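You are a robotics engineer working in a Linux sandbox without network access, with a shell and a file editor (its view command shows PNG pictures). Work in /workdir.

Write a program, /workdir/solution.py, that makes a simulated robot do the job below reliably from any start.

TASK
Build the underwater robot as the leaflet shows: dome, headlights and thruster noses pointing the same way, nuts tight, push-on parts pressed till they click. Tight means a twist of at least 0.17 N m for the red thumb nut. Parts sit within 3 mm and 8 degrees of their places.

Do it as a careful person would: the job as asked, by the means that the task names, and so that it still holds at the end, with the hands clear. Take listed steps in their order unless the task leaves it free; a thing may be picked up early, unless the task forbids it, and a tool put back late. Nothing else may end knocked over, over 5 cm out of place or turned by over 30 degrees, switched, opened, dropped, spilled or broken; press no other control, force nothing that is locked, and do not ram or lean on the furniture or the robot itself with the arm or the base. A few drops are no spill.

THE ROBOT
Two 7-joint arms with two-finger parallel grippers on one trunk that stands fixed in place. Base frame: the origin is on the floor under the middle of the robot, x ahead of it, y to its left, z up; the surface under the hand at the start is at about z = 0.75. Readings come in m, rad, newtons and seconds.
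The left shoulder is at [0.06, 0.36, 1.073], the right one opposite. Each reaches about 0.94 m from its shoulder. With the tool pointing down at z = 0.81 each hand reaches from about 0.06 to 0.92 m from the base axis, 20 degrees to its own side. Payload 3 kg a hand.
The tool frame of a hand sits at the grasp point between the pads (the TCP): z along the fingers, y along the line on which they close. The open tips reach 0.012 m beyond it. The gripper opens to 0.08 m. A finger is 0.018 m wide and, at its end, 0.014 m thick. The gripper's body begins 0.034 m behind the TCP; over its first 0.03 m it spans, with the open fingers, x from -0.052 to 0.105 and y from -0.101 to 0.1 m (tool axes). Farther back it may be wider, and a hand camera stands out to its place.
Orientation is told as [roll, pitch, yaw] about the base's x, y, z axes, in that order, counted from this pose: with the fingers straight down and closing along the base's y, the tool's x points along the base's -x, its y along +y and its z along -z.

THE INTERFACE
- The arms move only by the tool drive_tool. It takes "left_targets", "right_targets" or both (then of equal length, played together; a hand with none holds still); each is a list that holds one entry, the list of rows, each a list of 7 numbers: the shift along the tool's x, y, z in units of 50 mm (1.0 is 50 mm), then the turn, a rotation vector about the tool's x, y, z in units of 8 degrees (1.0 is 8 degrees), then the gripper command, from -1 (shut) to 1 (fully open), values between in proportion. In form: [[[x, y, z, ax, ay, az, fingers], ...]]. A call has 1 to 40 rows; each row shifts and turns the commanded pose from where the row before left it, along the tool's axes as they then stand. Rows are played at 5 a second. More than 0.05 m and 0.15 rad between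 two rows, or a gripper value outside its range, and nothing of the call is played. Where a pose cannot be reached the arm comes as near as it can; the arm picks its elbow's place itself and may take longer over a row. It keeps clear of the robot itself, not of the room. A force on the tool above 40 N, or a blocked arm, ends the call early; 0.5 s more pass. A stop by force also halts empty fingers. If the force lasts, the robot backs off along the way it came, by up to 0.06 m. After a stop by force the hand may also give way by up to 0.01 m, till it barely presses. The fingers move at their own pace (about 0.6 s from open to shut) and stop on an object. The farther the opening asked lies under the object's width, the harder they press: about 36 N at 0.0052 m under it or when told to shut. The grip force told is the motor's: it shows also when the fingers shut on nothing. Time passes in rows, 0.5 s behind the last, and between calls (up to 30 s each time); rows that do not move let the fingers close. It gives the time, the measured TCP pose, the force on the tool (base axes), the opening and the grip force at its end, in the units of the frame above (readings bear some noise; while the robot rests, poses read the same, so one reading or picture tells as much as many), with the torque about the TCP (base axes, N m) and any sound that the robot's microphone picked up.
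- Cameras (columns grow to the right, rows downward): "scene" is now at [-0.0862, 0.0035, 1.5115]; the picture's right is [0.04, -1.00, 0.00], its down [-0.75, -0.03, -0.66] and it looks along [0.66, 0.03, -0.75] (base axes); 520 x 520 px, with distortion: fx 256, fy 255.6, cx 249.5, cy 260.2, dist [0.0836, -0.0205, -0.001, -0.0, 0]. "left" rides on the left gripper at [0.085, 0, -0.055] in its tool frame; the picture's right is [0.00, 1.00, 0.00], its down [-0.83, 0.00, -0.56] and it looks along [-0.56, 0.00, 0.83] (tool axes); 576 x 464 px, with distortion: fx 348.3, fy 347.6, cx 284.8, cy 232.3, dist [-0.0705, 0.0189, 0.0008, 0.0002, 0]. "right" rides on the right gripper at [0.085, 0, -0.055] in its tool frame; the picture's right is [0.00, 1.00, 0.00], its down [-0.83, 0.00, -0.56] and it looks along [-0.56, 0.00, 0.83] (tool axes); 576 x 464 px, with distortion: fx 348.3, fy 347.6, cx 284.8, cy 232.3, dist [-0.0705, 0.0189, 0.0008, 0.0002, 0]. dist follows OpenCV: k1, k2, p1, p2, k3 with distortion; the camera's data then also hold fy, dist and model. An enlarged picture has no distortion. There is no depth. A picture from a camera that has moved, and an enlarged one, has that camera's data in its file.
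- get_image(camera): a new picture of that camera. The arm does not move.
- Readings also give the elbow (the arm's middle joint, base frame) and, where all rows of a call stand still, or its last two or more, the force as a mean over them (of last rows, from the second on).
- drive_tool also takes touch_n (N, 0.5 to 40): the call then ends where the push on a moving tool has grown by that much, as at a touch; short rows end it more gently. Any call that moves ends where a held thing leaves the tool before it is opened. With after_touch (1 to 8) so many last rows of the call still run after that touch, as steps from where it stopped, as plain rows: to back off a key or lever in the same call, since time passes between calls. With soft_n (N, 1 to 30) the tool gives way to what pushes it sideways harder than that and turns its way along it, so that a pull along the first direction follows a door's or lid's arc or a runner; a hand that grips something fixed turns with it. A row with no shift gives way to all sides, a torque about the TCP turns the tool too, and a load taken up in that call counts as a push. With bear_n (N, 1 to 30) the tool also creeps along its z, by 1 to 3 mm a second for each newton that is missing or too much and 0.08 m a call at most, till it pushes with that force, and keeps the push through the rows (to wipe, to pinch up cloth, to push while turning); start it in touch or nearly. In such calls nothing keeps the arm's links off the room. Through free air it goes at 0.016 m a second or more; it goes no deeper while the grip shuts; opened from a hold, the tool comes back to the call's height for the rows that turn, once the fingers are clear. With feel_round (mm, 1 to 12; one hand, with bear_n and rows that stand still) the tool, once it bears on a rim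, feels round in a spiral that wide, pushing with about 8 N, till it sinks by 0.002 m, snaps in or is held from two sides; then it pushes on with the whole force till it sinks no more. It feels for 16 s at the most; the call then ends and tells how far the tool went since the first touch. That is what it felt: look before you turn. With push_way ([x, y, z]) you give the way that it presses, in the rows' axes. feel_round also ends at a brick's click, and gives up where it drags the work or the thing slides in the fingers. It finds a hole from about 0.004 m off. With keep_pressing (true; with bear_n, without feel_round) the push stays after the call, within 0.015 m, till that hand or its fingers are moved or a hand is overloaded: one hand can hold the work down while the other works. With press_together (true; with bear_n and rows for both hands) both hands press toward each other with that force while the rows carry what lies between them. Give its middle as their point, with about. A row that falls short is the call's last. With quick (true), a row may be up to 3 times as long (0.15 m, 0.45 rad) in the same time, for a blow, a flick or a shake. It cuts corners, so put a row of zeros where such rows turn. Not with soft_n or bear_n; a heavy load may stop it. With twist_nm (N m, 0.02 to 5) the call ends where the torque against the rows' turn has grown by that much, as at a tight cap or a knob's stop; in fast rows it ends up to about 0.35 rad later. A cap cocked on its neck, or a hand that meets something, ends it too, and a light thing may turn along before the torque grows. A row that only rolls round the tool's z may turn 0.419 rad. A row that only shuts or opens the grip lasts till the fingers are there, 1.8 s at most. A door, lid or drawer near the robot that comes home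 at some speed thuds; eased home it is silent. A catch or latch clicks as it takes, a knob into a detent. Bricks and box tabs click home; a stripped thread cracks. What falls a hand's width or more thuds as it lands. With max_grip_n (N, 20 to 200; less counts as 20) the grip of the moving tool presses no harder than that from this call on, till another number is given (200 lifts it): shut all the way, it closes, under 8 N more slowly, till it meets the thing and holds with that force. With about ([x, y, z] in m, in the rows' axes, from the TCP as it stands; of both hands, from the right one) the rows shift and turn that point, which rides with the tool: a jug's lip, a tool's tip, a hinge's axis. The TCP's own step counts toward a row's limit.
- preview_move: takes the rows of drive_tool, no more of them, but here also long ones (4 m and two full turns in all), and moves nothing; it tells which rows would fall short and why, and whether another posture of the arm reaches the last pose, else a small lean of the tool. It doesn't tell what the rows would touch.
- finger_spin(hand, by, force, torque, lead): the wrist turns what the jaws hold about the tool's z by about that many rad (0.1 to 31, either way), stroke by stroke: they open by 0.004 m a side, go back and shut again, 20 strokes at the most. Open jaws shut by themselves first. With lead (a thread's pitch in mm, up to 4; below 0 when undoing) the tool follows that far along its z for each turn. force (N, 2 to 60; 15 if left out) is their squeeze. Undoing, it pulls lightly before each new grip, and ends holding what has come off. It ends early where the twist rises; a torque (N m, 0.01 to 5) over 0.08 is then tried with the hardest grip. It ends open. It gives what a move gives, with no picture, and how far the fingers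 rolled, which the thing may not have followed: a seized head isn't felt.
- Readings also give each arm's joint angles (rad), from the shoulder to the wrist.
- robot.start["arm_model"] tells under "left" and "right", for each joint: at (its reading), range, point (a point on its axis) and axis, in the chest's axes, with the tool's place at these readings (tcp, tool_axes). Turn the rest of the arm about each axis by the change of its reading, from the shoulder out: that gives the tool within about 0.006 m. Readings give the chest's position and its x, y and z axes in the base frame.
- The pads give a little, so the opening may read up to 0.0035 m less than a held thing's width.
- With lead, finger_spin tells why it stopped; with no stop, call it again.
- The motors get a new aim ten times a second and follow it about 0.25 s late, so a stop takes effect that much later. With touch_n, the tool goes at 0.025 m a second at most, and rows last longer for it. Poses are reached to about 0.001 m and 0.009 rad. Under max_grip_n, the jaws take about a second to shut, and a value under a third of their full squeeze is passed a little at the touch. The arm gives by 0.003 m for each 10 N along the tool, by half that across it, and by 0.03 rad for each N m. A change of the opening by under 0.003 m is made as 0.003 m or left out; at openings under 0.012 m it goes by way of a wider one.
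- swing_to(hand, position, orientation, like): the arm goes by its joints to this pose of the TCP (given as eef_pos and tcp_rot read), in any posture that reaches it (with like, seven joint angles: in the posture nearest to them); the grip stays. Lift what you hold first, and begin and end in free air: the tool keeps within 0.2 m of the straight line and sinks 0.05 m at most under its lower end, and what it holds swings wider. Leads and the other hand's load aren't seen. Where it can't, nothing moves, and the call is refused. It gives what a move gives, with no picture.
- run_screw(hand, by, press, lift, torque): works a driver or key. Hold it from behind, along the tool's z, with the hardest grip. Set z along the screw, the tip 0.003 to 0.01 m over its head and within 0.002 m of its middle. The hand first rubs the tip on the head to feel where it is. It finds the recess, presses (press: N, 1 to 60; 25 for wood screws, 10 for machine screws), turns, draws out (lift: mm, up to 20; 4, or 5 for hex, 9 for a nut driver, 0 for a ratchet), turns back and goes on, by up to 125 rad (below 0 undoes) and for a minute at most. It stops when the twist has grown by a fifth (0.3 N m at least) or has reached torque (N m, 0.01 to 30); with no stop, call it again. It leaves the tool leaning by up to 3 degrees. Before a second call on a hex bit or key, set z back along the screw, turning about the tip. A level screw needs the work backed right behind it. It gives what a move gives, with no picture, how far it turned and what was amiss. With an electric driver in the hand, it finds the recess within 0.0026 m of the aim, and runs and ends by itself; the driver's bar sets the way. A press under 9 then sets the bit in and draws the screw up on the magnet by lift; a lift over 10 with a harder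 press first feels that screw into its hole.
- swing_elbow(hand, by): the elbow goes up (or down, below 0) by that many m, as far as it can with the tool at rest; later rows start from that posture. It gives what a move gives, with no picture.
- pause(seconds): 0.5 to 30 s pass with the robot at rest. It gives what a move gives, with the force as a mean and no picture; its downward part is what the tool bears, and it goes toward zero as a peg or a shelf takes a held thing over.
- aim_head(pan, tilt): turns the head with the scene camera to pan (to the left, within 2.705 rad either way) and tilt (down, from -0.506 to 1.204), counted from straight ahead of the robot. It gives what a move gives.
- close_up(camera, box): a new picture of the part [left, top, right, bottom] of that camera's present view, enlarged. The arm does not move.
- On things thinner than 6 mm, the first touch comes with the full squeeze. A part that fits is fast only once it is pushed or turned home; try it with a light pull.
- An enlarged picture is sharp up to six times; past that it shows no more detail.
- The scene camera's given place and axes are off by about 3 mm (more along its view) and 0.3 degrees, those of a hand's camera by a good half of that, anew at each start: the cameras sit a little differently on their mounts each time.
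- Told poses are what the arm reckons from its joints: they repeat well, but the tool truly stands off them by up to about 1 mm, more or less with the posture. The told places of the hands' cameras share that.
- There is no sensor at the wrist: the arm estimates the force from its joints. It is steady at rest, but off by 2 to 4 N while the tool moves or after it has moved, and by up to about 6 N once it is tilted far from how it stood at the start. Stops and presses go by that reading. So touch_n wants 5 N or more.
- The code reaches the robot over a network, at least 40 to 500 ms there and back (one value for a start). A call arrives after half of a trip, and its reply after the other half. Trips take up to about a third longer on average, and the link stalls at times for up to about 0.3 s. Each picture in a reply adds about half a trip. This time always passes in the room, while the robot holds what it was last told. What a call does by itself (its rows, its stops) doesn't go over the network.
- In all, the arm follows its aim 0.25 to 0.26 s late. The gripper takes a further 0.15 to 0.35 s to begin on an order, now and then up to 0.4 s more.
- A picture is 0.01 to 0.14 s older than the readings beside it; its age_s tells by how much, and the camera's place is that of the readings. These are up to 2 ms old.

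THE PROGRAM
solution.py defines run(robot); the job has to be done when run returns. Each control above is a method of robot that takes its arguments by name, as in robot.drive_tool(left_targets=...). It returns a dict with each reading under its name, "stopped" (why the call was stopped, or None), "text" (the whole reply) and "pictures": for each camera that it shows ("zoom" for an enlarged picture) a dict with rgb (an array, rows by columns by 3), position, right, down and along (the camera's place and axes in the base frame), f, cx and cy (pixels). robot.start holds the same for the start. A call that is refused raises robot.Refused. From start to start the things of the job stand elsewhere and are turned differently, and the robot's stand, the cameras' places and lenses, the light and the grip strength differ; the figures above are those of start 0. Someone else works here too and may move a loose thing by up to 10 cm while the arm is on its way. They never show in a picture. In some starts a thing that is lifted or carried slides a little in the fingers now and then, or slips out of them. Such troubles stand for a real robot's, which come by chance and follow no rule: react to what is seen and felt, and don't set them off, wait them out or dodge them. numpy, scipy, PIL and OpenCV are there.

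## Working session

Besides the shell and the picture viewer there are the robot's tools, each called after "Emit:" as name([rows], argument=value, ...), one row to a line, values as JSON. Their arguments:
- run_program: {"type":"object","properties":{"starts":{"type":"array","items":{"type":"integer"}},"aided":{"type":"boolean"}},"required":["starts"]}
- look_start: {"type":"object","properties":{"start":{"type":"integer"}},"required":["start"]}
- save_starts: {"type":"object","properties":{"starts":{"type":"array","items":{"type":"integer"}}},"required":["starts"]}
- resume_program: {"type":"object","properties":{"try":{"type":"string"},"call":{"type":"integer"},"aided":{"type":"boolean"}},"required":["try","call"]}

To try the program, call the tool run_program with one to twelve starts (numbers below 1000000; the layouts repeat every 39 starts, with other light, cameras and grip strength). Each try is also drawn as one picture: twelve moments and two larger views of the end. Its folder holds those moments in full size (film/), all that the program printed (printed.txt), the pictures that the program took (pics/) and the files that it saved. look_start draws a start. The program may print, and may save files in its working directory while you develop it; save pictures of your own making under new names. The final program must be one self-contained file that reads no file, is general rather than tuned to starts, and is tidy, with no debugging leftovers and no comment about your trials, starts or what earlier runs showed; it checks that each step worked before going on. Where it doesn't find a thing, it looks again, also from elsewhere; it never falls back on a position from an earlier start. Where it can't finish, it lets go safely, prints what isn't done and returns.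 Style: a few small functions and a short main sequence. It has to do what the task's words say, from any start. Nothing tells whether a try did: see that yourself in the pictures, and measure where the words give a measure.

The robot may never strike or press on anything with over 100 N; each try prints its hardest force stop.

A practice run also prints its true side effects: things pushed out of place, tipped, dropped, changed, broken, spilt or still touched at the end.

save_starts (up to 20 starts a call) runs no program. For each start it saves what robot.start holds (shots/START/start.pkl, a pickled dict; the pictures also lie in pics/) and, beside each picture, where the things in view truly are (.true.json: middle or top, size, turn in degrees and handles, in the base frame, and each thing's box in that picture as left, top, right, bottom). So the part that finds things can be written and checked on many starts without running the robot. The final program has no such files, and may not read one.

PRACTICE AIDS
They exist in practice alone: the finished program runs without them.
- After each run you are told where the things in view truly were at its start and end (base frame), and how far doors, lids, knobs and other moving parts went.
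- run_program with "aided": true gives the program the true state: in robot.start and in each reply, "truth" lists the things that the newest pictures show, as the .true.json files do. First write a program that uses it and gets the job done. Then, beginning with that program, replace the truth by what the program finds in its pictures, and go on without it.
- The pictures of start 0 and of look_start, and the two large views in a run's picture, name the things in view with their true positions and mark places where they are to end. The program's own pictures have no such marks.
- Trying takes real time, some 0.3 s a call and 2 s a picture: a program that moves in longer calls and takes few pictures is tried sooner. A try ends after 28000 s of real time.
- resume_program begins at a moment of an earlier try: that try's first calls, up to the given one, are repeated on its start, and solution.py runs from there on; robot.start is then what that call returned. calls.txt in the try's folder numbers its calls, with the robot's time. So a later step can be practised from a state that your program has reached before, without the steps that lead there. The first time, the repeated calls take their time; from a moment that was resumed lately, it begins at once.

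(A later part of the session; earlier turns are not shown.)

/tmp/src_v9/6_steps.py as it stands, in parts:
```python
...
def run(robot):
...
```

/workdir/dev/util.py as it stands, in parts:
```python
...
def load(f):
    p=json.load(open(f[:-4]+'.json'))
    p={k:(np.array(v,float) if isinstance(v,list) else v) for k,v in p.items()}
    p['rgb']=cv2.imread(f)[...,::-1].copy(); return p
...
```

View /workdir/runs/038_start31/film.png

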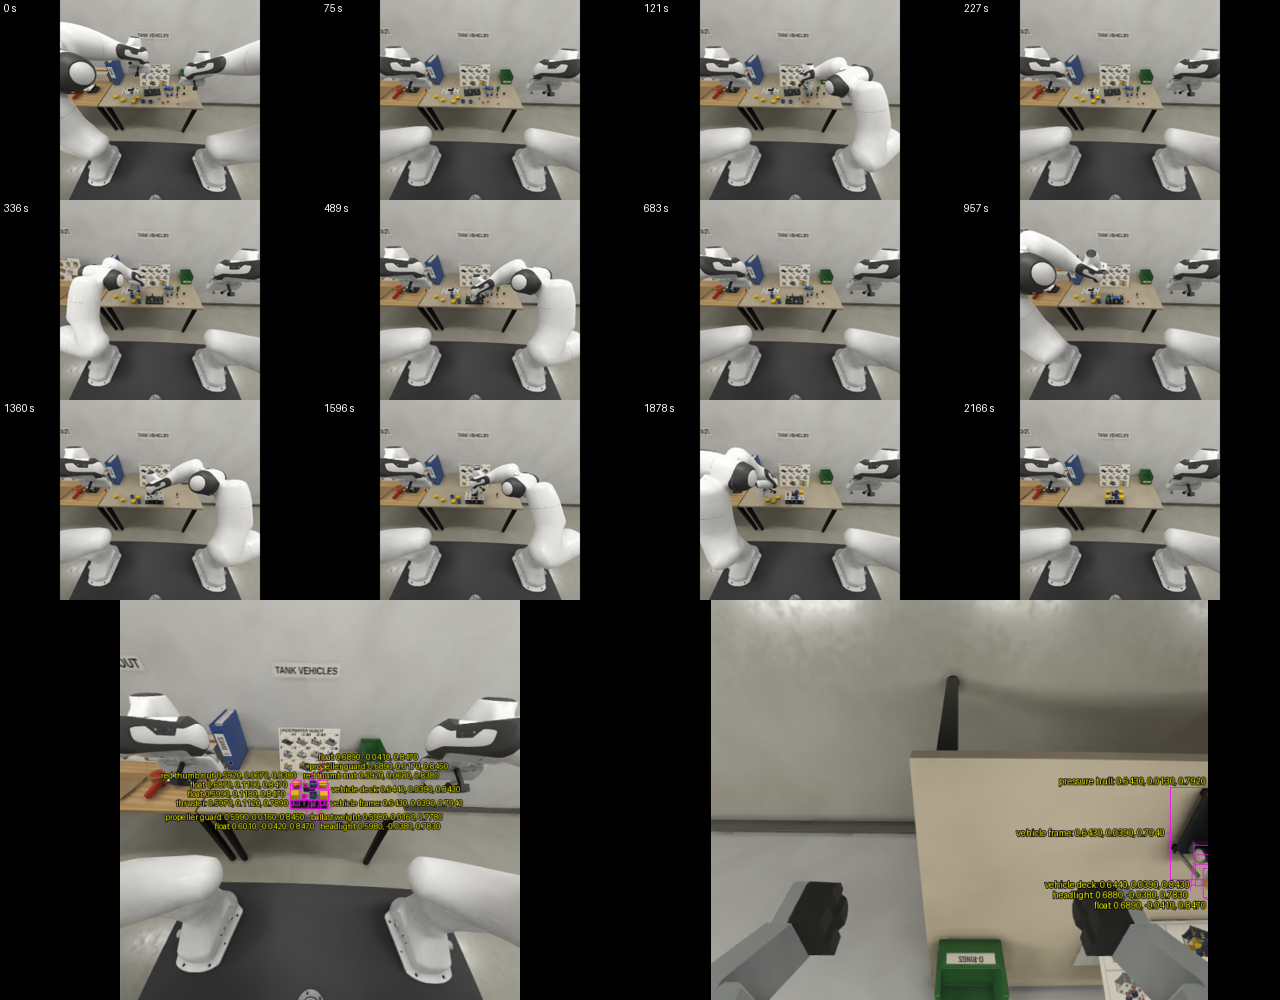

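```bash
cd /workdir; for d in runs/038_start*; do echo "== $d: $(awk '{print $4}' $d/calls.txt | sort | uniq -c | tr '\n' ' ' | tr -s ' ')"; done; awk 'NF>4' runs/038_start*/calls.txt | head; grep -n "^def \|^class \|^    def " solution.py | tail -70
```

```text
== runs/038_start216:  416 drive_tool 21 finger_spin 108 get_image 128 pause 17 swing_to 
== runs/038_start30:  435 drive_tool 20 finger_spin 114 get_image 134 pause 13 swing_to 
== runs/038_start301:  434 drive_tool 21 finger_spin 113 get_image 133 pause 17 swing_to 
== runs/038_start31:  493 drive_tool 21 finger_spin 154 get_image 174 pause 21 swing_to 
== runs/038_start32:  402 drive_tool 21 finger_spin 103 get_image 123 pause 11 swing_to 
== runs/038_start33:  399 drive_tool 21 finger_spin 105 get_image 125 pause 13 swing_to 
== runs/038_start34:  433 drive_tool 21 finger_spin 115 get_image 135 pause 13 swing_to 
== runs/038_start35:  400 drive_tool 23 finger_spin 104 get_image 124 pause 11 swing_to 
== runs/038_start36:  489 drive_tool 21 finger_spin 158 get_image 178 pause 37 swing_to 
== runs/038_start37:  424 drive_tool 24 finger_spin 103 get_image 123 pause 11 swing_to 
== runs/038_start38:  431 drive_tool 21 finger_spin 117 get_image 137 pause 13 swing_to 
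== runs/038_start458:  416 drive_tool 21 finger_spin 105 get_image 125 pause 13 swing_to 
859:def clears_table(T, opening):
863:def clearance(T, opening, points):
872:def grasps_of(kind, fallen=False):
886:def cloud_of(things):
890:def hand_cost(arm, T, opening, points, need):
903:def has_room(way, place, points, need):
908:def ways_to_take(bench, thing, others, upright=False, spare=8 * MM):
922:def best_move(ways, targets, points):
938:def gap_to_frame(points, sites):
944:def frame_way(bench, site):
949:def rests(thing, ways):
959:def table_merit(bench, thing, avoid):
976:def free_places(bench, thing, rest, merit):
992:def move_to_free_place(bench, thing, ways, avoid=(), onward=()):
1009:def hindrance(bench, thing, spared):
1024:class Bench:
1027:    def __init__(self, robot):
1032:    def the(self, kind):
1035:    def others(self, *things):
1038:    def loose(self, kind=None):
1041:    def fallen(self):
1044:    def fitted(self):
1047:    def missing(self):
1050:    def held(self, arm):
1053:    def nearest_hand(self, thing):
1056:    def stretch(self, points, arms=None):
1061:def park(bench, arm):
1067:def travel(bench, arm, goal):
1073:def safe_height(arm, T, load, points):
1082:def fly(bench, arm, goal):
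1095:def overview(bench, x, shift):
1107:def look_round(bench, kind, spot):
1127:def check_frame(bench, views):
1140:def find_upright(bench, views, kind):
1150:def find_anyhow(bench, views, thing):
1161:def find(bench, views, thing):
1167:def frame_is_covered(bench):
1173:def survey(bench):
1189:def check_loose(bench, view, wanted=None):
1210:def take(bench, thing, move):
1230:def let_go(arm, thing, base=None):
1237:def measure_held(bench, arm, thing, view):
1255:def put_down(bench, thing, move, anew):
1270:def move_aside(bench, thing, avoid=(), onward=(), waiting=()):
1280:def empty_hands(bench):
1297:def in_the_way(bench, site):
1304:def within_reach(bench, site, limit=0.79):
1310:def choose_site(bench, suits):
1323:def bring_frame(bench, site):
1337:def prepare(bench):
1342:    def ways(thing, *sites):
1345:    def barred(thing, site, enough=6):
1368:def refit_frame(bench, view, shifts=SHIFTS):
1385:def sight_seat(bench, move):
1392:def insert(bench, arm, thing, base, T, depth):
1394:    def goal(height):
1413:def is_down(thing, place):
1417:def lay_in(arm, thing, place):
1425:def press_home(arm, thing, place):
1435:def spin(arm):
1443:def start_nut(arm, nut, place):
1449:def tighten(bench, nut):
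1451:    def wound_up(height):
1474:def sits_right(bench, thing, view):
1481:def check_seated(bench, thing):
1492:def install(bench, seat):
1522:def seats(kind, base, xs, ys, z, depth, fasten):
1540:def achieve(bench, step, *arguments):
1562:def stand_clear(bench):
1574:def run(robot):
```

```bash
cd /workdir; for s in 31 36 32; do echo "== $s"; awk '{c=substr($4,1,1); if($4=="get_image")c="["$1"]"; else if($4=="finger_spin")c="F"; else if($4=="swing_to")c="S"; else if($4=="pause")c=""; else if($4=="preview_move")c=""; printf "%s",c}' runs/038_start$s/calls.txt | fold -w 200; echo; done
```

```text
== 31
dSd[5]d[8]dSd[13]d[16]dSd[21]d[24]d[27]d[30]d[33]d[36]d[39]dddd[45]dddd[51]dSd[56]dddd[62]dddd[68]dSd[73]dddd[79]dddd[85]dSd[90]dddd[96]dddd[102]d[105]ddddddd[114]d[117]d[120]dddd[126]d[129]ddddd[137]
dSd[142]d[145]ddddd[152]d[155]dSd[160]d[163]dSd[168]d[171]d[174]d[177]d[180]dddd[186]d[189]ddddd[197]d[200]dddd[206]dddd[212]d[215]d[218]dddd[224]d[227]dddddddd[238]d[241]dddd[247]d[250]dddddddd[261]d
dddd[268]d[271]dSd[276]d[279]dSd[284]d[287]d[290]d[293]dddd[299]dddd[305]d[308]d[311]dddd[317]dddddddd[328]d[331]dddd[337]dddddddd[348]d[351]dddd[357]dddddddd[368]d[371]dddd[377]ddddd[385]dSd[390]d[39
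3]dddddd[401]dSd[406]d[409]dSd[414]d[417]dd[421]d[424]d[427]d[430]d[433]dddd[439]ddddd[447]dSd[452]d[455]dddd[461]ddFdddd[471]ddFdddFdddFdddFdddFdddFdddFdddFdddFdddFd[513]d[516]dddd[522]dddd[528]d[531
]d[534]dddd[540]ddFdddd[550]ddFdddFdddFdddFdddFdddFdddFdddFdddFd[588]d[591]d[594]dddd[600]dddddddd[611]d[614]dddd[620]dddddddd[631]d[634]dddd[640]d[643]ddddddddSd[656]d[659]dddd[665]dddddddddd[678]d[6
81]dddd[687]dddddddd[698]d[701]ddddd[708]d[711]dddddddd[722]d[725]dddddd[733]dSd[738]d[741]dSd[746]d[749]dd[753]d[756]d[759]d[762]d[765]dddd[771]dddddddd[782]d[785]dddd[791]dddddddddd[804]d[807]dddddd
[815]dSd[820]d[823]dSd[828]d[831]dd[835]d[838]d[841]d[844]d[847]dddd[853]ddddddddS
== 36
dSd[5]d[8]dSd[13]d[16]dd[20]d[23]d[26]dSd[31]d[34]d[37]dSd[42]dddd[48]dddd[54]d[57]dSd[62]d[65]dSd[70]d[73]dSd[78]d[81]d[84]d[87]d[90]d[93]dSd[98]dSd[103]d[106]dSd[111]d[114]dSd[119]d[122]d[125]dSd[13
0]dSd[135]d[138]dSd[143]d[146]dSd[151]d[154]d[157]dSd[162]dSd[167]d[170]dSd[175]d[178]dSd[183]d[186]d[189]dSd[194]dSd[199]d[202]dSd[207]d[210]dSd[215]d[218]d[221]dSd[226]dddd[232]dddd[238]d[241]dddd[2
47]dddd[253]d[256]dddd[262]dddd[268]d[271]dddd[277]dddd[283]dSd[288]dddd[294]dddd[300]dSd[305]ddddddd[314]d[317]d[320]dSd[325]d[328]dSd[333]d[336]dd[340]d[343]d[346]d[349]d[352]dddd[358]ddddd[366]dSd[
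371]d[374]dddd[380]ddddd[388]d[391]d[394]dddd[400]dddddddd[411]d[414]dddd[420]dddddddd[431]d[434]dddd[440]ddddddddSd[453]d[456]dddd[462]ddddddddSd[475]d[478]dddd[484]dddddddd[495]dddd[501]dddd[507]d[5
10]d[513]dddd[519]d[522]ddddd[530]dSd[535]d[538]dddd[544]ddddd[552]dSd[557]d[560]dddd[566]ddFdddd[576]ddFdddFdddFdddFdddFdddFdddFdddFdddFdddFd[618]dSd[623]d[626]dddd[632]ddFdddd[642]ddFdddFdddFdddFddd
FdddFdddFdddFdddFd[680]dSd[685]d[688]dddd[694]dddddddddd[707]d[710]dddd[716]dddddddddd[729]d[732]dddd[738]d[741]ddddddddSd[754]d[757]dddd[763]dddddddd[774]d[777]ddddd[784]d[787]dddddddd[798]d[801]dddd
[807]dddddddd[818]d[821]dddd[827]d[830]dddddddd[841]d[844]dddd[850]dddddddd[861]d[864]dddd[870]d[873]ddddddddS
== 32
dSd[5]d[8]dSd[13]d[16]dSd[21]d[24]d[27]d[30]d[33]d[36]d[39]dddd[45]dddd[51]dSd[56]dddd[62]dddd[68]d[71]dddd[77]dddd[83]d[86]dddd[92]dddd[98]d[101]ddddddd[110]dSd[115]d[118]dddd[124]ddddd[132]d[135]d[1
38]dddd[144]ddddd[152]d[155]d[158]dddd[164]dddddddd[175]d[178]dddd[184]d[187]dddddddd[198]d[201]dddd[207]dddddddd[218]d[221]dddd[227]d[230]dddddddd[241]d[244]dddd[250]dddddddd[261]dddd[267]dddd[273]d[
276]d[279]dddd[285]ddddd[293]dSd[298]d[301]dddd[307]d[310]ddddd[318]dSd[323]d[326]dddd[332]ddFdddd[342]ddFdddFdddFdddFdddFdddFdddFdddFdddFdddFd[384]d[387]dddd[393]dddd[399]d[402]d[405]dddd[411]ddFdddd
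[421]ddFdddFdddFdddFdddFdddFdddFdddFdddFd[459]dSd[464]d[467]dddd[473]ddddddddSd[486]d[489]dddd[495]dddddddd[506]d[509]dddd[515]d[518]ddddddddSd[531]d[534]dddd[540]dddddddd[551]d[554]dddd[560]ddddddddd
d[573]d[576]dddd[582]dddddddddd[595]d[598]ddddd[605]d[608]dddddddd[619]d[622]dddd[628]dddddddddd[641]d[644]dddd[650]ddddddddS
```

```bash
cd /workdir; cat > /tmp/pick.py <<'E'
import sys,glob,cv2,numpy as np,os
out=sys.argv[1]; ims=[]; w=400
for a in sys.argv[2:]:
    s,ns=a.split(':')
    for n in ns.split(','):
        f=[f for f in glob.glob(f'/workdir/runs/038_start{s}/pics/*.png') if int(os.path.basename(f).split('_')[0])==int(n)][0]
        im=cv2.resize(cv2.imread(f),(w,int(w*464/576)),interpolation=cv2.INTER_AREA)
        cv2.putText(im,f'{s}: '+os.path.basename(f)[:-4],(3,16),0,0.6,(0,255,255),2); ims.append(im)
while len(ims)%4: ims.append(np.zeros_like(ims[0]))
cv2.imwrite(out,np.vstack([np.hstack(ims[i:i+4]) for i in range(0,len(ims),4)]))
E
python3 /tmp/pick.py /tmp/a.png 31:145,152,177,180,250,268,271,293,371,377,393,430,725,733,759,762,807,815,844,847; sed -n 1205,1296p solution.py; sed -n 1485,1584p solution.py
```

```text
FIRM = np.array([0.3 * MM, 0.7 * MM, 0.2 * MM, 1e-6, 1e-6, 0.02])
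SLID = np.array([4 * MM, 0.7 * MM, 4 * MM, 1e-6, 0.15, 0.02])


def take(bench, thing, move):
    """Looks at the thing from close by and grips it."""
    arm, grasp = move.arm, move.grasp
    planned = thing.T @ grasp.T
    arm.opening = min(grasp.width + 8 * MM, OPEN)
    travel(bench, arm, backed(planned, HOVER))
    check_loose(bench, arm.look(), thing)
    T = thing.T @ grasp.T
    if apart(T, planned) > 8 * MM or norm(turn_of(inv(T) @ planned)) > 0.15:
        raise Trouble(f"the {thing.kind.name} stands otherwise than it seemed")
    if not (arm.move(backed(T, HOVER - 5 * MM), backed(T, 35 * MM)) and arm.move(T, touch_n=10)):
        raise Trouble(f"the fingers met something beside the {thing.kind.name}")
    arm.grip(0)
    thing.attach(arm)
    if not -4 * MM < arm.gap - grasp.width < 2 * MM:
        let_go(arm, thing)
        thing.forget()
        raise Trouble(f"the {thing.kind.name} was not between the fingers")


def let_go(arm, thing, base=None):
    thing.attach(base)
    arm.grip(arm.gap + 5 * MM)
    arm.move(backed(arm.aim, 20 * MM), pace=0.2)
    arm.move(backed(arm.aim, HOVER - 20 * MM))


def measure_held(bench, arm, thing, view):
    """Measures how the thing sits in the fingers; it is taken to have slid only where that shows clearly."""
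    if arm.gap < 5 * MM:
        raise Trouble(f"the {thing.kind.name} has slipped out")
    before, others = thing.T, bench.others(thing)
    thing.T, edges = fit_edges([view], thing.model, before, others, FIRM, arm.T)
    for turn, drop in product((0, 0.3, -0.3, 0.6, -0.6, 0.9, -0.9), (0, 5 * MM, -5 * MM)):
        pivot = arm.T @ flat(z=5 * MM)
        start = pivot @ pose((0, 0, drop), (0, turn, 0)) @ inv(pivot) @ before
        T, better = fit_edges([view], thing.model, start, others, SLID, arm.T)
        if better.mean() > edges.mean() + 0.06 + 0.1 * abs(turn):
            thing.T, edges = T, better
        if edges.mean() > 0.7:
            break
    if norm(turn_of(inv(before) @ thing.T)) > 0.25:
        raise Trouble(f"the {thing.kind.name} has turned in the fingers")


def put_down(bench, thing, move, anew):
    """Sets the held thing on the table; `anew` tells that it may not stay as it is put and has to be found again."""
    arm = move.arm
    travel(bench, arm, raised(move.target, 15 * MM) @ inv(thing.seat))
    measure_held(bench, arm, thing, arm.look())
    arm.move(raised(move.target, -1.0 * MM) @ inv(thing.seat), pace=0.05, touch_n=7)
    if apart(thing.T, move.target) > 7 * MM:
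        raise Trouble(f"the {thing.kind.name} did not get down to the table")
    thing.T = move.target
    let_go(arm, thing)
    if anew:
        return thing.forget()
    check_loose(bench, arm.look(), thing)


def move_aside(bench, thing, avoid=(), onward=(), waiting=()):
    """Carries the thing to a free place, or else first a part that hinders that."""
    move = move_to_free_place(bench, thing, ways_to_take(bench, thing, bench.others(thing)), avoid, onward)
    if not move:
        return move_aside(bench, *hindrance(bench, thing, waiting), waiting=[thing, *waiting])
    toppled = lean_of(thing.T) > 0.1
    take(bench, thing, move)
    put_down(bench, thing, move, toppled)


def empty_hands(bench):
    """After a failed try, sets down what a hand still holds, or notes that it has dropped."""
    for arm in bench.arms:
        thing = bench.held(arm)
        if thing and arm.gap < 5 * MM:
            thing.forget()
        elif thing:
            move = move_to_free_place(bench, thing, [Move(0, arm, Grasp(inv(thing.seat), arm.gap, 0), None)])
            if not (move and arm.move(raised(arm.aim, 15 * MM), pace=0.1, touch_n=10)):
                arm.move(raised(arm.aim, -0.15), touch_n=6)
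                let_go(arm, thing)
                return thing.forget()
            put_down(bench, thing, move, lean_of(move.target) > 0.1)


# ---------------------------------------------------------------- the frame

        travel(bench, arm, looking_down(*thing.middle[:2], 0.28, np.pi))
    if not sits_right(bench, thing, arm.look()):
        thing.forget()
        raise Trouble(f"the {thing.kind.name} does not sit right")
    return True


def install(bench, seat):
    """Does the next thing that is needed to fill the seat; tells whether it is filled."""
    base, moves, upright = bench.the(seat.base), [], seat.fasten is not lay_in
    for thing in bench.fitted():
        if thing.kind is seat.kind and apart(thing.seat, seat.T) < MM:
            return tighten(bench, thing) if thing.kind is NUT else check_seated(bench, thing)
    for thing in bench.loose(seat.kind):
        others = bench.others(thing)
        ways = ways_to_take(bench, thing, others, upright)
        moves.append((best_move(ways, turned(base.T @ seat.T, seat.kind.sides), cloud_of(others)), thing))
    move, thing = min(moves, key=lambda m: m[0].cost if m[0] else 1000 + bench.stretch(m[1].middle))
    if not move:
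        fitted = Thing(seat.kind, seat.T, base)
        move_aside(bench, thing, onward=ways_to_take(bench, fitted, bench.others(thing), upright, spare=4 * MM))
        return False
    T = inv(base.T) @ move.target
    sight_seat(bench, move)
    take(bench, thing, move)
    insert(bench, move.arm, thing, base, T, seat.depth)
    seat.fasten(move.arm, thing, base.T @ T)
    let_go(move.arm, thing, base)
    thing.seat = T
    return seat.fasten is press_home


# ---------------------------------------------------------------- the job

Seat = namedtuple("Seat", "kind base T depth fasten")


def seats(kind, base, xs, ys, z, depth, fasten):
    """Seats in mm on the base part, with how deep a part goes into them and how it is made fast."""
    return [Seat(kind, base, flat(x * MM, y * MM, z * MM), depth * MM, fasten) for x, y in product(xs, ys)]


LEAFLET = [*seats(WEIGHT, FRAME, [22], [45, -45], 14, 9, lay_in),
           *seats(BATTERY, FRAME, [-81], [0], 14, 9, press_home),
           *seats(HEADLIGHT, FRAME, [76], [45, -45], 14, 9, press_home),
           *seats(THRUSTER, FRAME, [-76], [45, -45], 14, 9, press_home),
           *seats(HULL, FRAME, [12.05], [0], 14, 9, lay_in),
           *seats(DECK, FRAME, [0], [0], 76, 13, lay_in),
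           *seats(NUT, DECK, [-28], [50, -50], 4, 9, start_nut),
           *seats(PROPELLER, DECK, [22], [45, -45], 6, 10, press_home),
           *seats(BEACON, DECK, [-80], [0], 4, 11, press_home),
           *seats(GUARD, DECK, [22], [45, -45], 4, 6, press_home),
           *seats(FLOAT, DECK, [80, -80], [44, -44], 4, 11, press_home)]


def achieve(bench, step, *arguments):
    """Repeats a step till it tells that it is done, seeing to lost and fallen parts on the way."""
    bench.failures, upset = 0, False
    for _ in range(40):
        try:
            empty_hands(bench)
            if upset or bench.missing():
                survey(bench)
            upset = False
            if bench.fallen():
                move_aside(bench, max(bench.fallen(), key=lambda thing: thing.middle[2]))
            elif step(bench, *arguments):
                return
        except Trouble as trouble:
            bench.failures, upset = bench.failures + 1, True
            for thing in bench.fallen():
                thing.forget()
            if bench.failures > 8:
                raise
    raise Trouble("too many tries")


def stand_clear(bench):
    """Lowers what a hand still holds till it rests, lets go of it and takes both arms back."""
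    for arm in sorted(bench.arms, key=lambda arm: -apart(arm.T, arm.home)):
        try:
            if bench.held(arm):
                arm.move(raised(arm.aim, -0.15 * (arm.gap > 5 * MM)), touch_n=6)
                let_go(arm, bench.held(arm))
            park(bench, arm)
        except Trouble as trouble:
            print(f"The {arm.side} arm is not parked: {trouble}")


def run(robot):
    bench, open_seats = Bench(robot), list(LEAFLET)
    try:
        achieve(bench, prepare)
        while open_seats:
            achieve(bench, install, open_seats[0])
            open_seats.pop(0)
    except Trouble as trouble:
        print(f"Giving up: {trouble}. Not fitted:", ", ".join(seat.kind.name for seat in open_seats))
    finally:
        stand_clear(bench)Traceback (most recent call last):
  File "/tmp/pick.py", line 6, in <module>
    f=[f for f in glob.glob(f'/workdir/runs/038_start{s}/pics/*.png') if int(os.path.basename(f).split('_')[0])==int(n)][0]
      ~~~~~~~~~~~~~~~~~~~~~~~~~~~~~~~~~~~~~~~~~~~~~~~~~~~~~~~~~~~~~~~~~~~~~~~~~~~~~~~~~~~~~~~~~~~~~~~~~~~~~~~~~~~~~~~~~~^^^
IndexError: list index out of range
```

View /tmp/a.png

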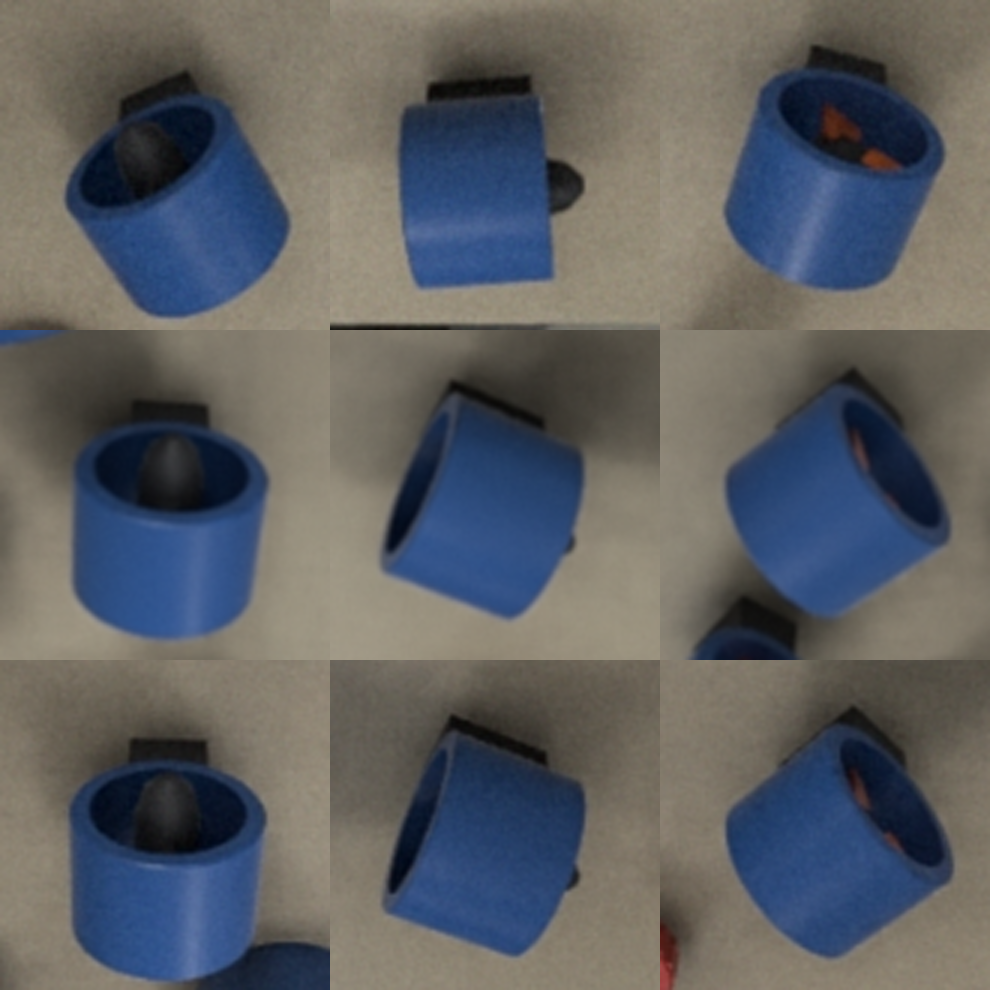

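```bash
cd /workdir; ls runs/038_start31/pics | grep png | tr '\n' ' ' | cut -c1-3500; echo; ls runs/038_start36/pics | grep -c png
```

```text
000_left.png 000_right.png 000_scene.png 006_right.png 010_right.png 017_left.png 021_left.png 028_right.png 032_right.png 036_right.png 040_right.png 044_right.png 048_right.png 052_right.png 059_right.png 065_right.png 071_left.png 078_left.png 085_left.png 091_right.png 098_right.png 104_right.png 110_left.png 117_left.png 123_left.png 127_left.png 137_left.png 140_left.png 144_left.png 150_left.png 153_left.png 162_left.png 168_right.png 171_right.png 179_right.png 182_right.png 188_left.png 191_left.png 197_right.png 200_right.png 203_right.png 207_right.png 210_right.png 216_right.png 219_right.png 228_right.png 231_right.png 237_right.png 243_right.png 247_right.png 250_right.png 256_right.png 259_right.png 271_right.png 274_right.png 280_right.png 284_right.png 295_right.png 303_right.png 306_right.png 311_left.png 314_left.png 320_right.png 323_right.png 326_right.png 330_right.png 336_right.png 342_right.png 345_right.png 348_right.png 355_right.png 366_right.png 369_right.png 375_right.png 387_right.png 390_right.png 396_right.png 408_right.png 411_right.png 417_right.png 425_right.png 430_left.png 434_left.png 442_left.png 447_right.png 450_right.png 456_left.png 459_left.png 463_left.png 466_left.png 469_left.png 473_left.png 476_left.png 482_left.png 490_left.png 495_right.png 498_right.png 505_right.png 515_right.png 560_right.png 563_right.png 569_right.png 575_right.png 578_right.png 581_right.png 588_right.png 598_right.png 638_right.png 641_right.png 644_right.png 650_right.png 662_right.png 665_right.png 671_right.png 682_right.png 685_right.png 691_right.png 694_right.png 708_left.png 711_left.png 717_left.png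 730_left.png 733_left.png 739_left.png 750_left.png 753_left.png 761_left.png 764_left.png 775_left.png 778_left.png 786_left.png 791_right.png 794_right.png 799_left.png 802_left.png 807_left.png 810_left.png 813_left.png 816_left.png 819_left.png 825_left.png 836_left.png 839_left.png 846_left.png 859_left.png 862_left.png 870_left.png 875_right.png 878_right.png 883_left.png 886_left.png 891_left.png 894_left.png 897_left.png 900_left.png 903_left.png 909_left.png 

161
```

```bash
cd /workdir; cat > /tmp/pick.py <<'E'
import sys,glob,cv2,numpy as np,os
out=sys.argv[1]; ims=[]; w=400
for a in sys.argv[2:]:
    s,ns=a.split(':')
    calls=[int(l.split()[0]) for l in open(f'/workdir/runs/038_start{s}/calls.txt') if 'get_image' in l]
    fs=[f for f in sorted(glob.glob(f'/workdir/runs/038_start{s}/pics/*.png')) if not os.path.basename(f).startswith('000')]
    assert len(calls)==len(fs)
    m=dict(zip(calls,fs))
    for n in ns.split(','):
        f=m[int(n)]
        im=cv2.resize(cv2.imread(f),(w,int(w*464/576)),interpolation=cv2.INTER_AREA)
        cv2.putText(im,f'{s}: call {n}',(3,16),0,0.6,(0,255,255),2); ims.append(im)
while len(ims)%4: ims.append(np.zeros_like(ims[0]))
cv2.imwrite(out,np.vstack([np.hstack(ims[i:i+4]) for i in range(0,len(ims),4)]))
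E
python3 /tmp/pick.py /tmp/last31.png 31:145,152,177,180,250,268,271,293,371,377,393,430,725,733,759,762,807,815,844,847 && python3 /tmp/pick.py /tmp/last36.png 36:20,37,48,54,57,90,93,122,186,221,232,238,305,314,317,320,349,352,358,366 && echo ok
```

```text
ok
```

View /tmp/last31.png

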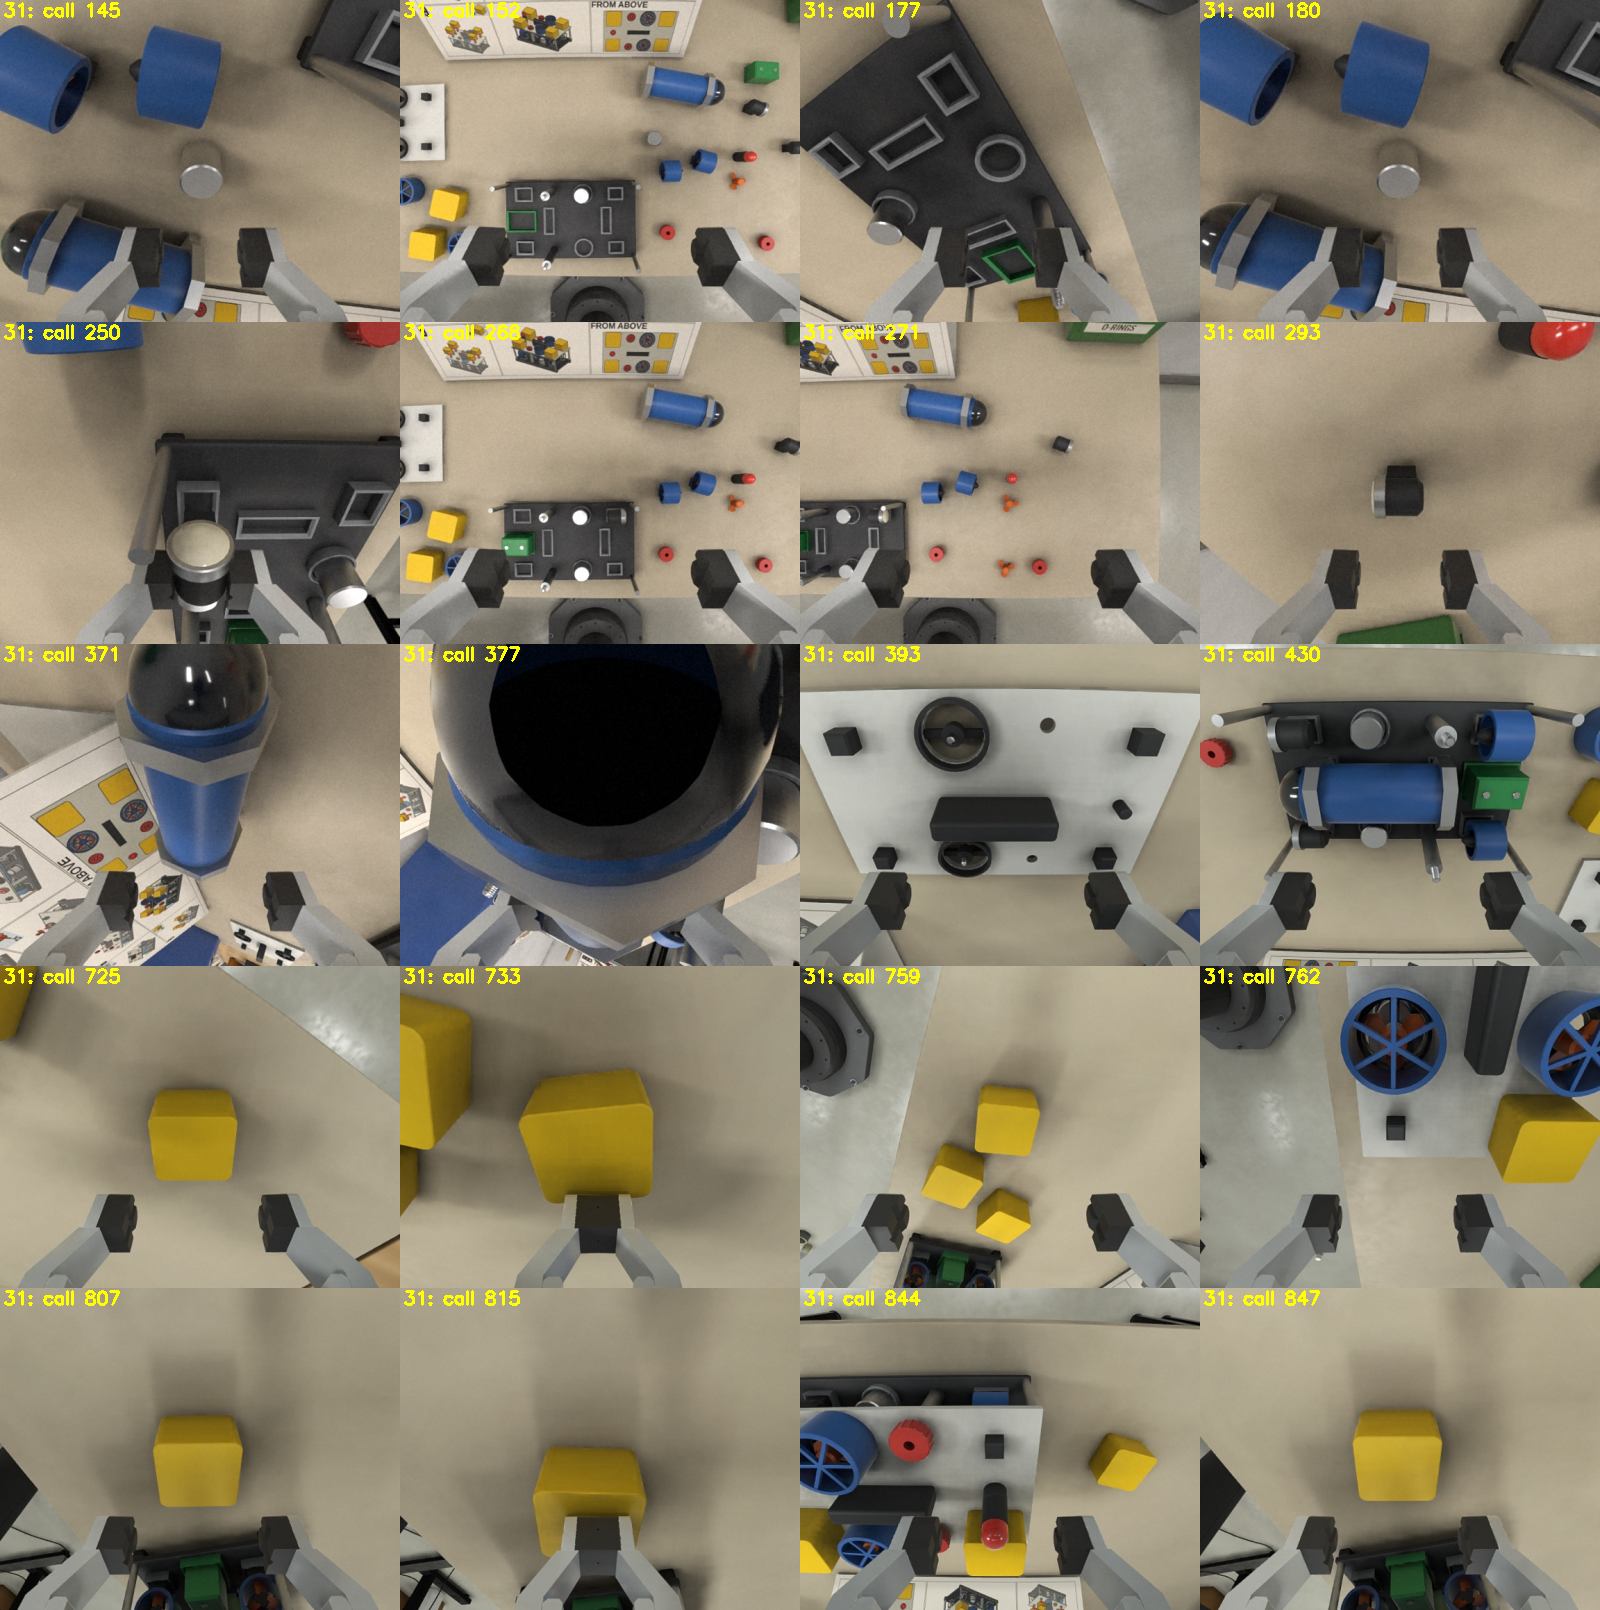

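View /tmp/last36.png

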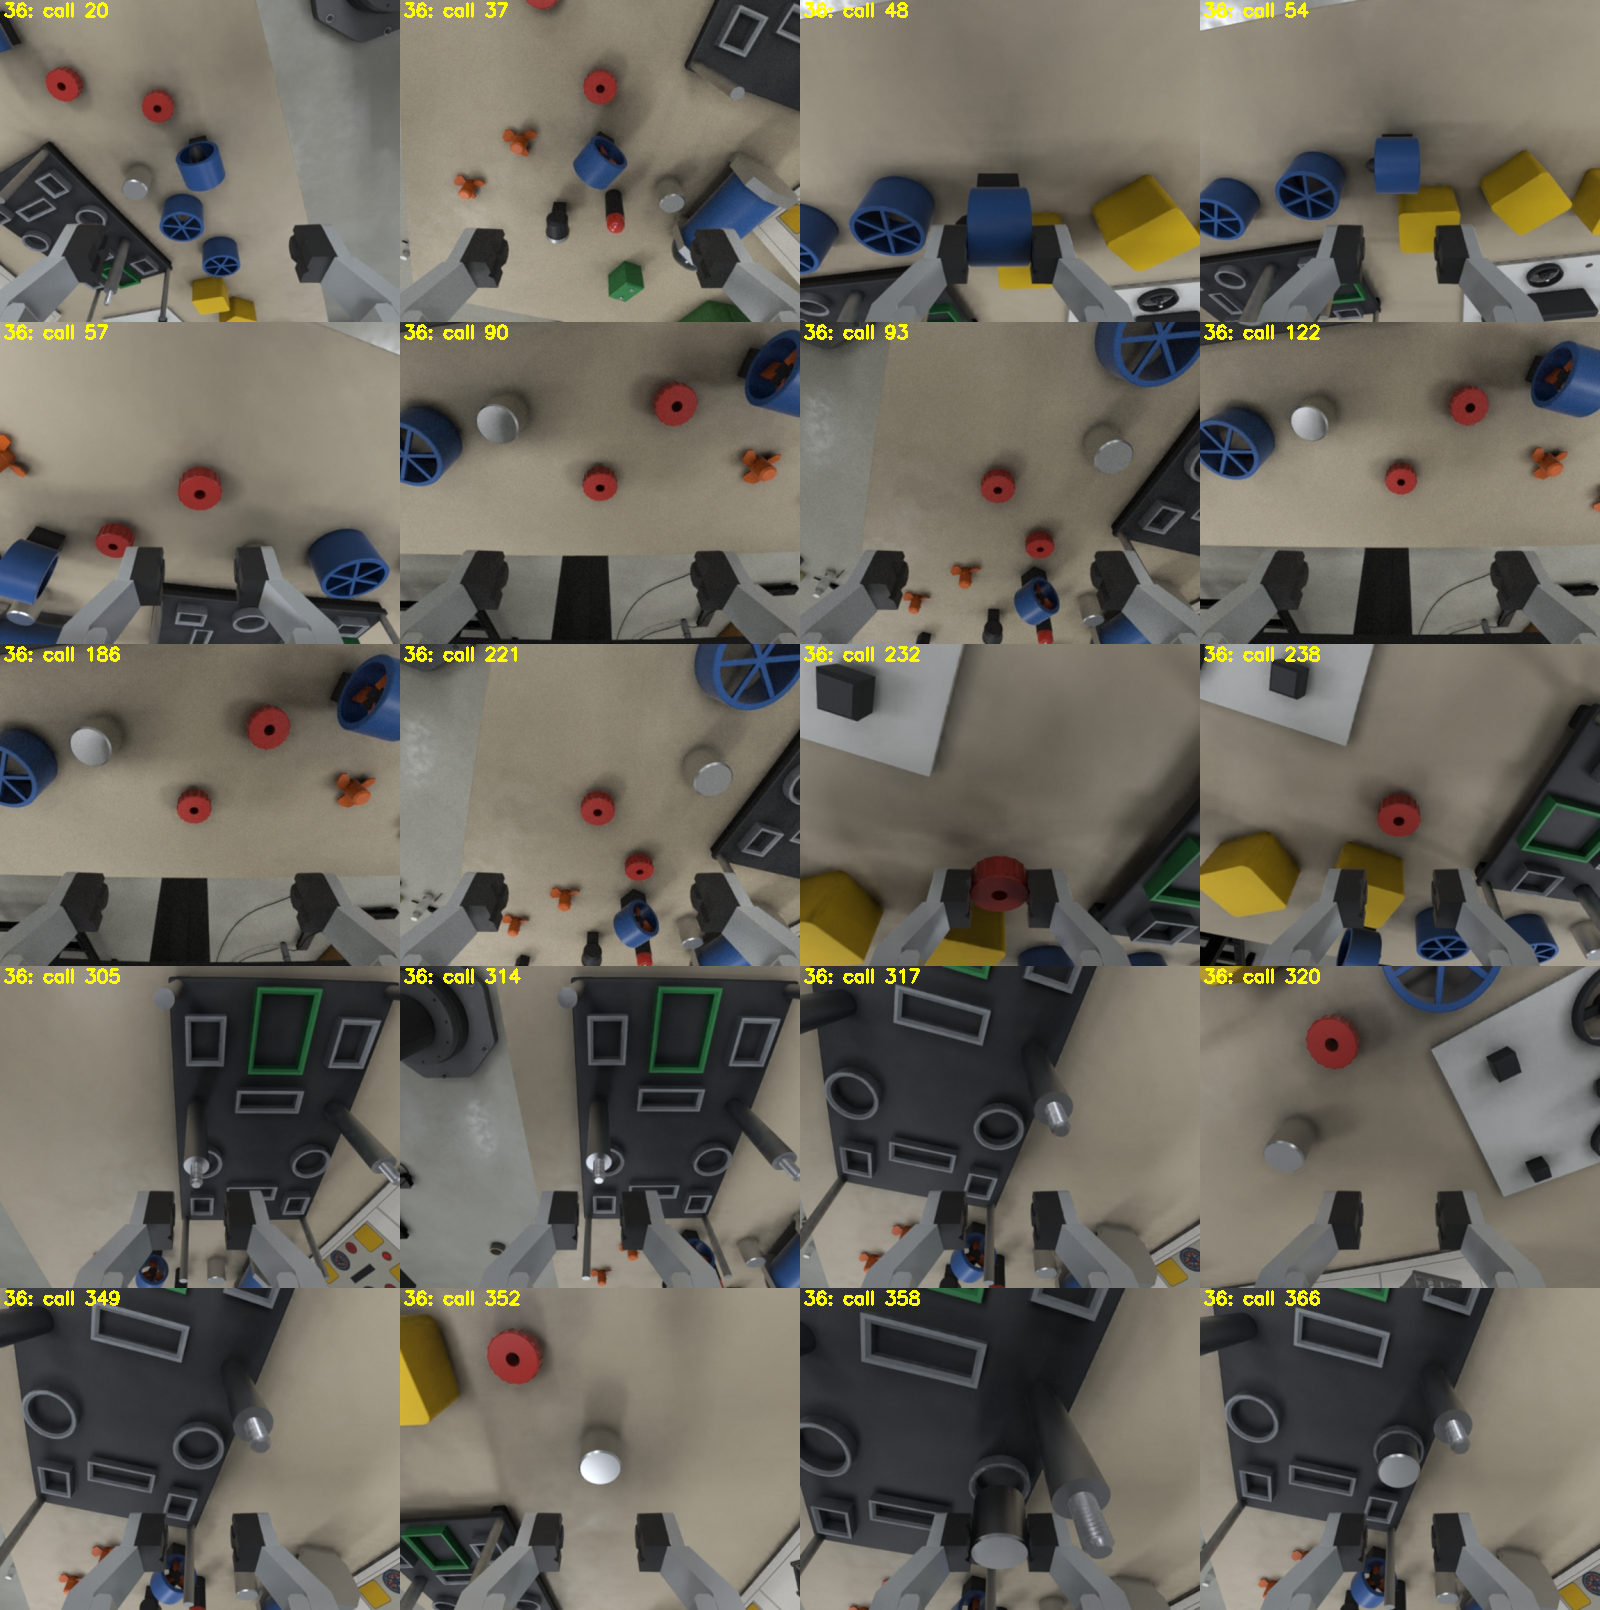

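```bash
cd /workdir; cat > /tmp/resurveys.py <<'E'
import glob,json,os,subprocess,numpy as np
args=[]
for s in (30,31,32,33,34,35,36,37,38,216,301,458):
    calls=[int(l.split()[0]) for l in open(f'runs/038_start{s}/calls.txt') if 'get_image' in l]
    fs=[f for f in sorted(glob.glob(f'runs/038_start{s}/pics/*.png')) if not os.path.basename(f).startswith('000')]
    z=[]
    for f in fs:
        j=json.load(open(f[:-4]+'.json'))
        p=j.get('position') or j.get('pos')
        z.append(p[2])
    z=np.array(z); high=z>z[:4].min()-0.03
    begins=[i for i in range(4,len(z)-1) if high[i] and high[i+1] and not high[i-1]]
    print(s,[(calls[i-1],calls[i]) for i in begins])
    if s==36: continue
    if begins: args.append(f'{s}:'+','.join(str(calls[i-1]) for i in begins))
subprocess.run(['python3','/tmp/pick.py','/tmp/before.png',*args])
E
python3 /tmp/resurveys.py
```

```text
30 []
31 [(145, 152), (261, 268), (401, 406), (733, 738), (815, 820)]
32 []
33 []
34 [(72, 83)]
35 []
36 [(57, 62), (98, 103), (130, 135), (162, 167), (194, 199), (320, 325)]
37 []
38 [(347, 352)]
216 []
301 []
458 []
```

```bash
cd /workdir; for s in 30 34 38 301; do echo "== $s"; awk '{c=substr($4,1,1); if($4=="get_image")c="["$1"]"; else if($4=="finger_spin")c="F"; else if($4=="swing_to")c="S"; else if($4=="pause")c=""; printf "%s",c}' runs/038_start$s/calls.txt | fold -w 200; echo; done; python3 /tmp/pick.py /tmp/before2.png 31:393,401 34:72,83 38:347,352
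```

```text
== 30
dSd[5]d[8]dSd[13]d[16]dSd[21]d[24]d[27]d[30]d[33]d[36]d[39]dddd[45]dddd[51]dSd[56]dddd[62]dddd[68]dSd[73]dddd[79]dddd[85]dSd[90]dddd[96]dddd[102]dSd[107]dddd[113]dddd[119]d[122]dddd[128]dddd[134]dSd[1
39]ddddddd[148]dSd[153]d[156]dddd[162]ddddd[170]d[173]d[176]dddd[182]ddddd[190]d[193]d[196]dddd[202]dddddddd[213]d[216]dddd[222]dddddddd[233]dddd[239]dddd[245]d[248]d[251]dddd[257]dddddddd[268]d[271]d
ddd[277]d[280]dddddddd[291]d[294]dddd[300]dddddddd[311]dddd[317]dddd[323]d[326]d[329]dddd[335]ddddd[343]dSd[348]d[351]dddd[357]d[360]ddddd[368]dSd[373]d[376]dddd[382]ddFdddd[392]ddFdddFdddFdddFdddFddd
FdddFdddFdddFd[430]d[433]d[436]dddd[442]dddddFdddd[455]ddFdddFdddFdddFdddFdddFdddFdddFdddFd[493]d[496]d[499]dddd[505]dddddddddd[518]d[521]dddd[527]dddddddddd[540]dddd[546]dddd[552]d[555]d[558]dddd[564
]ddddddddSd[577]d[580]dddd[586]d[589]dddddddddd[602]d[605]dddd[611]d[614]dddddddd[625]d[628]dddd[634]dddddddd[645]d[648]dddd[654]d[657]dddddddd[668]d[671]ddddd[678]d[681]dddddddddd[694]d[697]dddd[703]
d[706]ddddddddS
== 34
dSd[5]d[8]dSd[13]d[16]dd[20]d[23]d[26]dSd[31]d[34]d[37]d[40]dddd[46]dddd[52]dSd[57]dddd[63]dddd[69]d[72]dddddddSd[83]d[86]dSd[91]d[94]dd[98]d[101]d[104]d[107]dddd[113]dddd[119]d[122]dddd[128]dddd[134]
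d[137]ddddddd[146]dSd[151]d[154]dddd[160]ddddd[168]d[171]d[174]dddd[180]dddddddd[191]d[194]dddd[200]dddd[206]d[209]d[212]dddd[218]d[221]dddddddd[232]d[235]dddd[241]dddddddd[252]d[255]dddd[261]dddddddd
[272]d[275]dddd[281]ddddddddSd[294]d[297]dddd[303]ddddddddSd[316]dddd[322]dddd[328]d[331]d[334]dddd[340]d[343]dddddddd[354]dSd[359]d[362]dddd[368]ddddd[376]dSd[381]d[384]dddd[390]ddFdddd[400]ddFdddFdd
dFdddFdddFdddFdddFdddFdddFdddFd[442]d[445]d[448]dddd[454]ddFdddd[464]ddFdddFdddFdddFdddFdddFdddFdddFdddFd[502]d[505]d[508]dddd[514]dddddddddd[527]d[530]dddd[536]dddddddddd[549]d[552]dddd[558]d[561]ddd
dddddddSd[576]d[579]dddd[585]d[588]dddddddddd[601]d[604]dddd[610]d[613]dddddddd[624]d[627]dddd[633]d[636]dddddddd[647]d[650]dddd[656]d[659]dddddddd[670]d[673]dddd[679]d[682]dddddddddd[695]d[698]dddd[7
04]d[707]ddddddddS
== 38
dSd[5]d[8]dSd[13]d[16]dSd[21]d[24]d[27]d[30]d[33]d[36]d[39]dddd[45]dddd[51]dSd[56]dddd[62]dddd[68]dSd[73]dddd[79]dddd[85]d[88]dddd[94]dddd[100]dSd[105]ddddddd[114]dSd[119]d[122]dddd[128]dddddddd[139]d
[142]d[145]dddd[151]ddddd[159]d[162]dddd[168]dddd[174]d[177]dddd[183]dddd[189]d[192]ddddd[199]dddd[205]d[208]d[211]dddd[217]d[220]dddddddd[231]d[234]dddd[240]dddddddd[251]d[254]dddd[260]dddddddd[271]d
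[274]dddd[280]dddddddd[291]d[294]dddd[300]ddddddddSd[313]d[316]dddd[322]d[325]ddddd[333]d[336]d[339]dddddd[347]dSd[352]d[355]dSd[360]d[363]dd[367]d[370]d[373]d[376]d[379]dddd[385]ddddd[393]dSd[398]d[4
01]dddd[407]ddFdddd[417]ddFdddFdddFdddFdddFdddFdddFdddFdddFdddFd[459]d[462]d[465]dddd[471]ddFdddd[481]ddFdddFdddFdddFdddFdddFdddFdddFdddFd[519]d[522]d[525]dddd[531]dddddddd[542]d[545]dddd[551]dddddddd
[562]d[565]dddd[571]ddddddddSd[584]d[587]dddd[593]d[596]dddddddd[607]d[610]dddd[616]d[619]dddddddd[630]d[633]dddd[639]dddddddd[650]d[653]dddd[659]dddddddd[670]d[673]dddd[679]d[682]dddddddddd[695]d[698
]dddd[704]d[707]ddddddddddS
== 301
dSd[5]d[8]dSd[13]d[16]dd[20]d[23]d[26]dSd[31]d[34]d[37]dSd[42]dddd[48]dddd[54]dSd[59]dddd[65]dddd[71]dSd[76]dddd[82]dddd[88]dSd[93]dddd[99]dddd[105]dSd[110]dddd[116]dddd[122]dSd[127]dddd[133]dddd[139]
dSd[144]ddddddd[153]d[156]d[159]dddd[165]ddddd[173]dSd[178]d[181]dddd[187]ddddd[195]d[198]d[201]dddd[207]dddddddd[218]d[221]dddd[227]dddddddd[238]d[241]dddd[247]dddddddd[258]d[261]dddd[267]d[270]ddddd
dddSd[283]d[286]dddd[292]ddddddddSd[305]dddd[311]dddd[317]d[320]d[323]dddd[329]ddddd[337]dSd[342]d[345]dddd[351]d[354]ddddd[362]dSd[367]d[370]dddd[376]ddFdddd[386]ddFdddFdddFdddFdddFdddFdddFdddFdddFdd
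dFd[428]d[431]dddd[437]dddd[443]d[446]d[449]dddd[455]ddFdddd[465]ddFdddFdddFdddFdddFdddFdddFdddFdddFd[503]d[506]d[509]dddd[515]dddddddd[526]d[529]dddd[535]d[538]dddddddd[549]dddd[555]dddd[561]d[564]d[
567]dddd[573]d[576]ddddddddSd[589]d[592]dddd[598]dddddddd[609]d[612]dddd[618]dddddddd[629]d[632]dddd[638]dddddddd[649]d[652]dddd[658]dddddddd[669]d[672]dddd[678]d[681]dddddddddd[694]d[697]dddd[703]d[7
06]ddddddddddS
```

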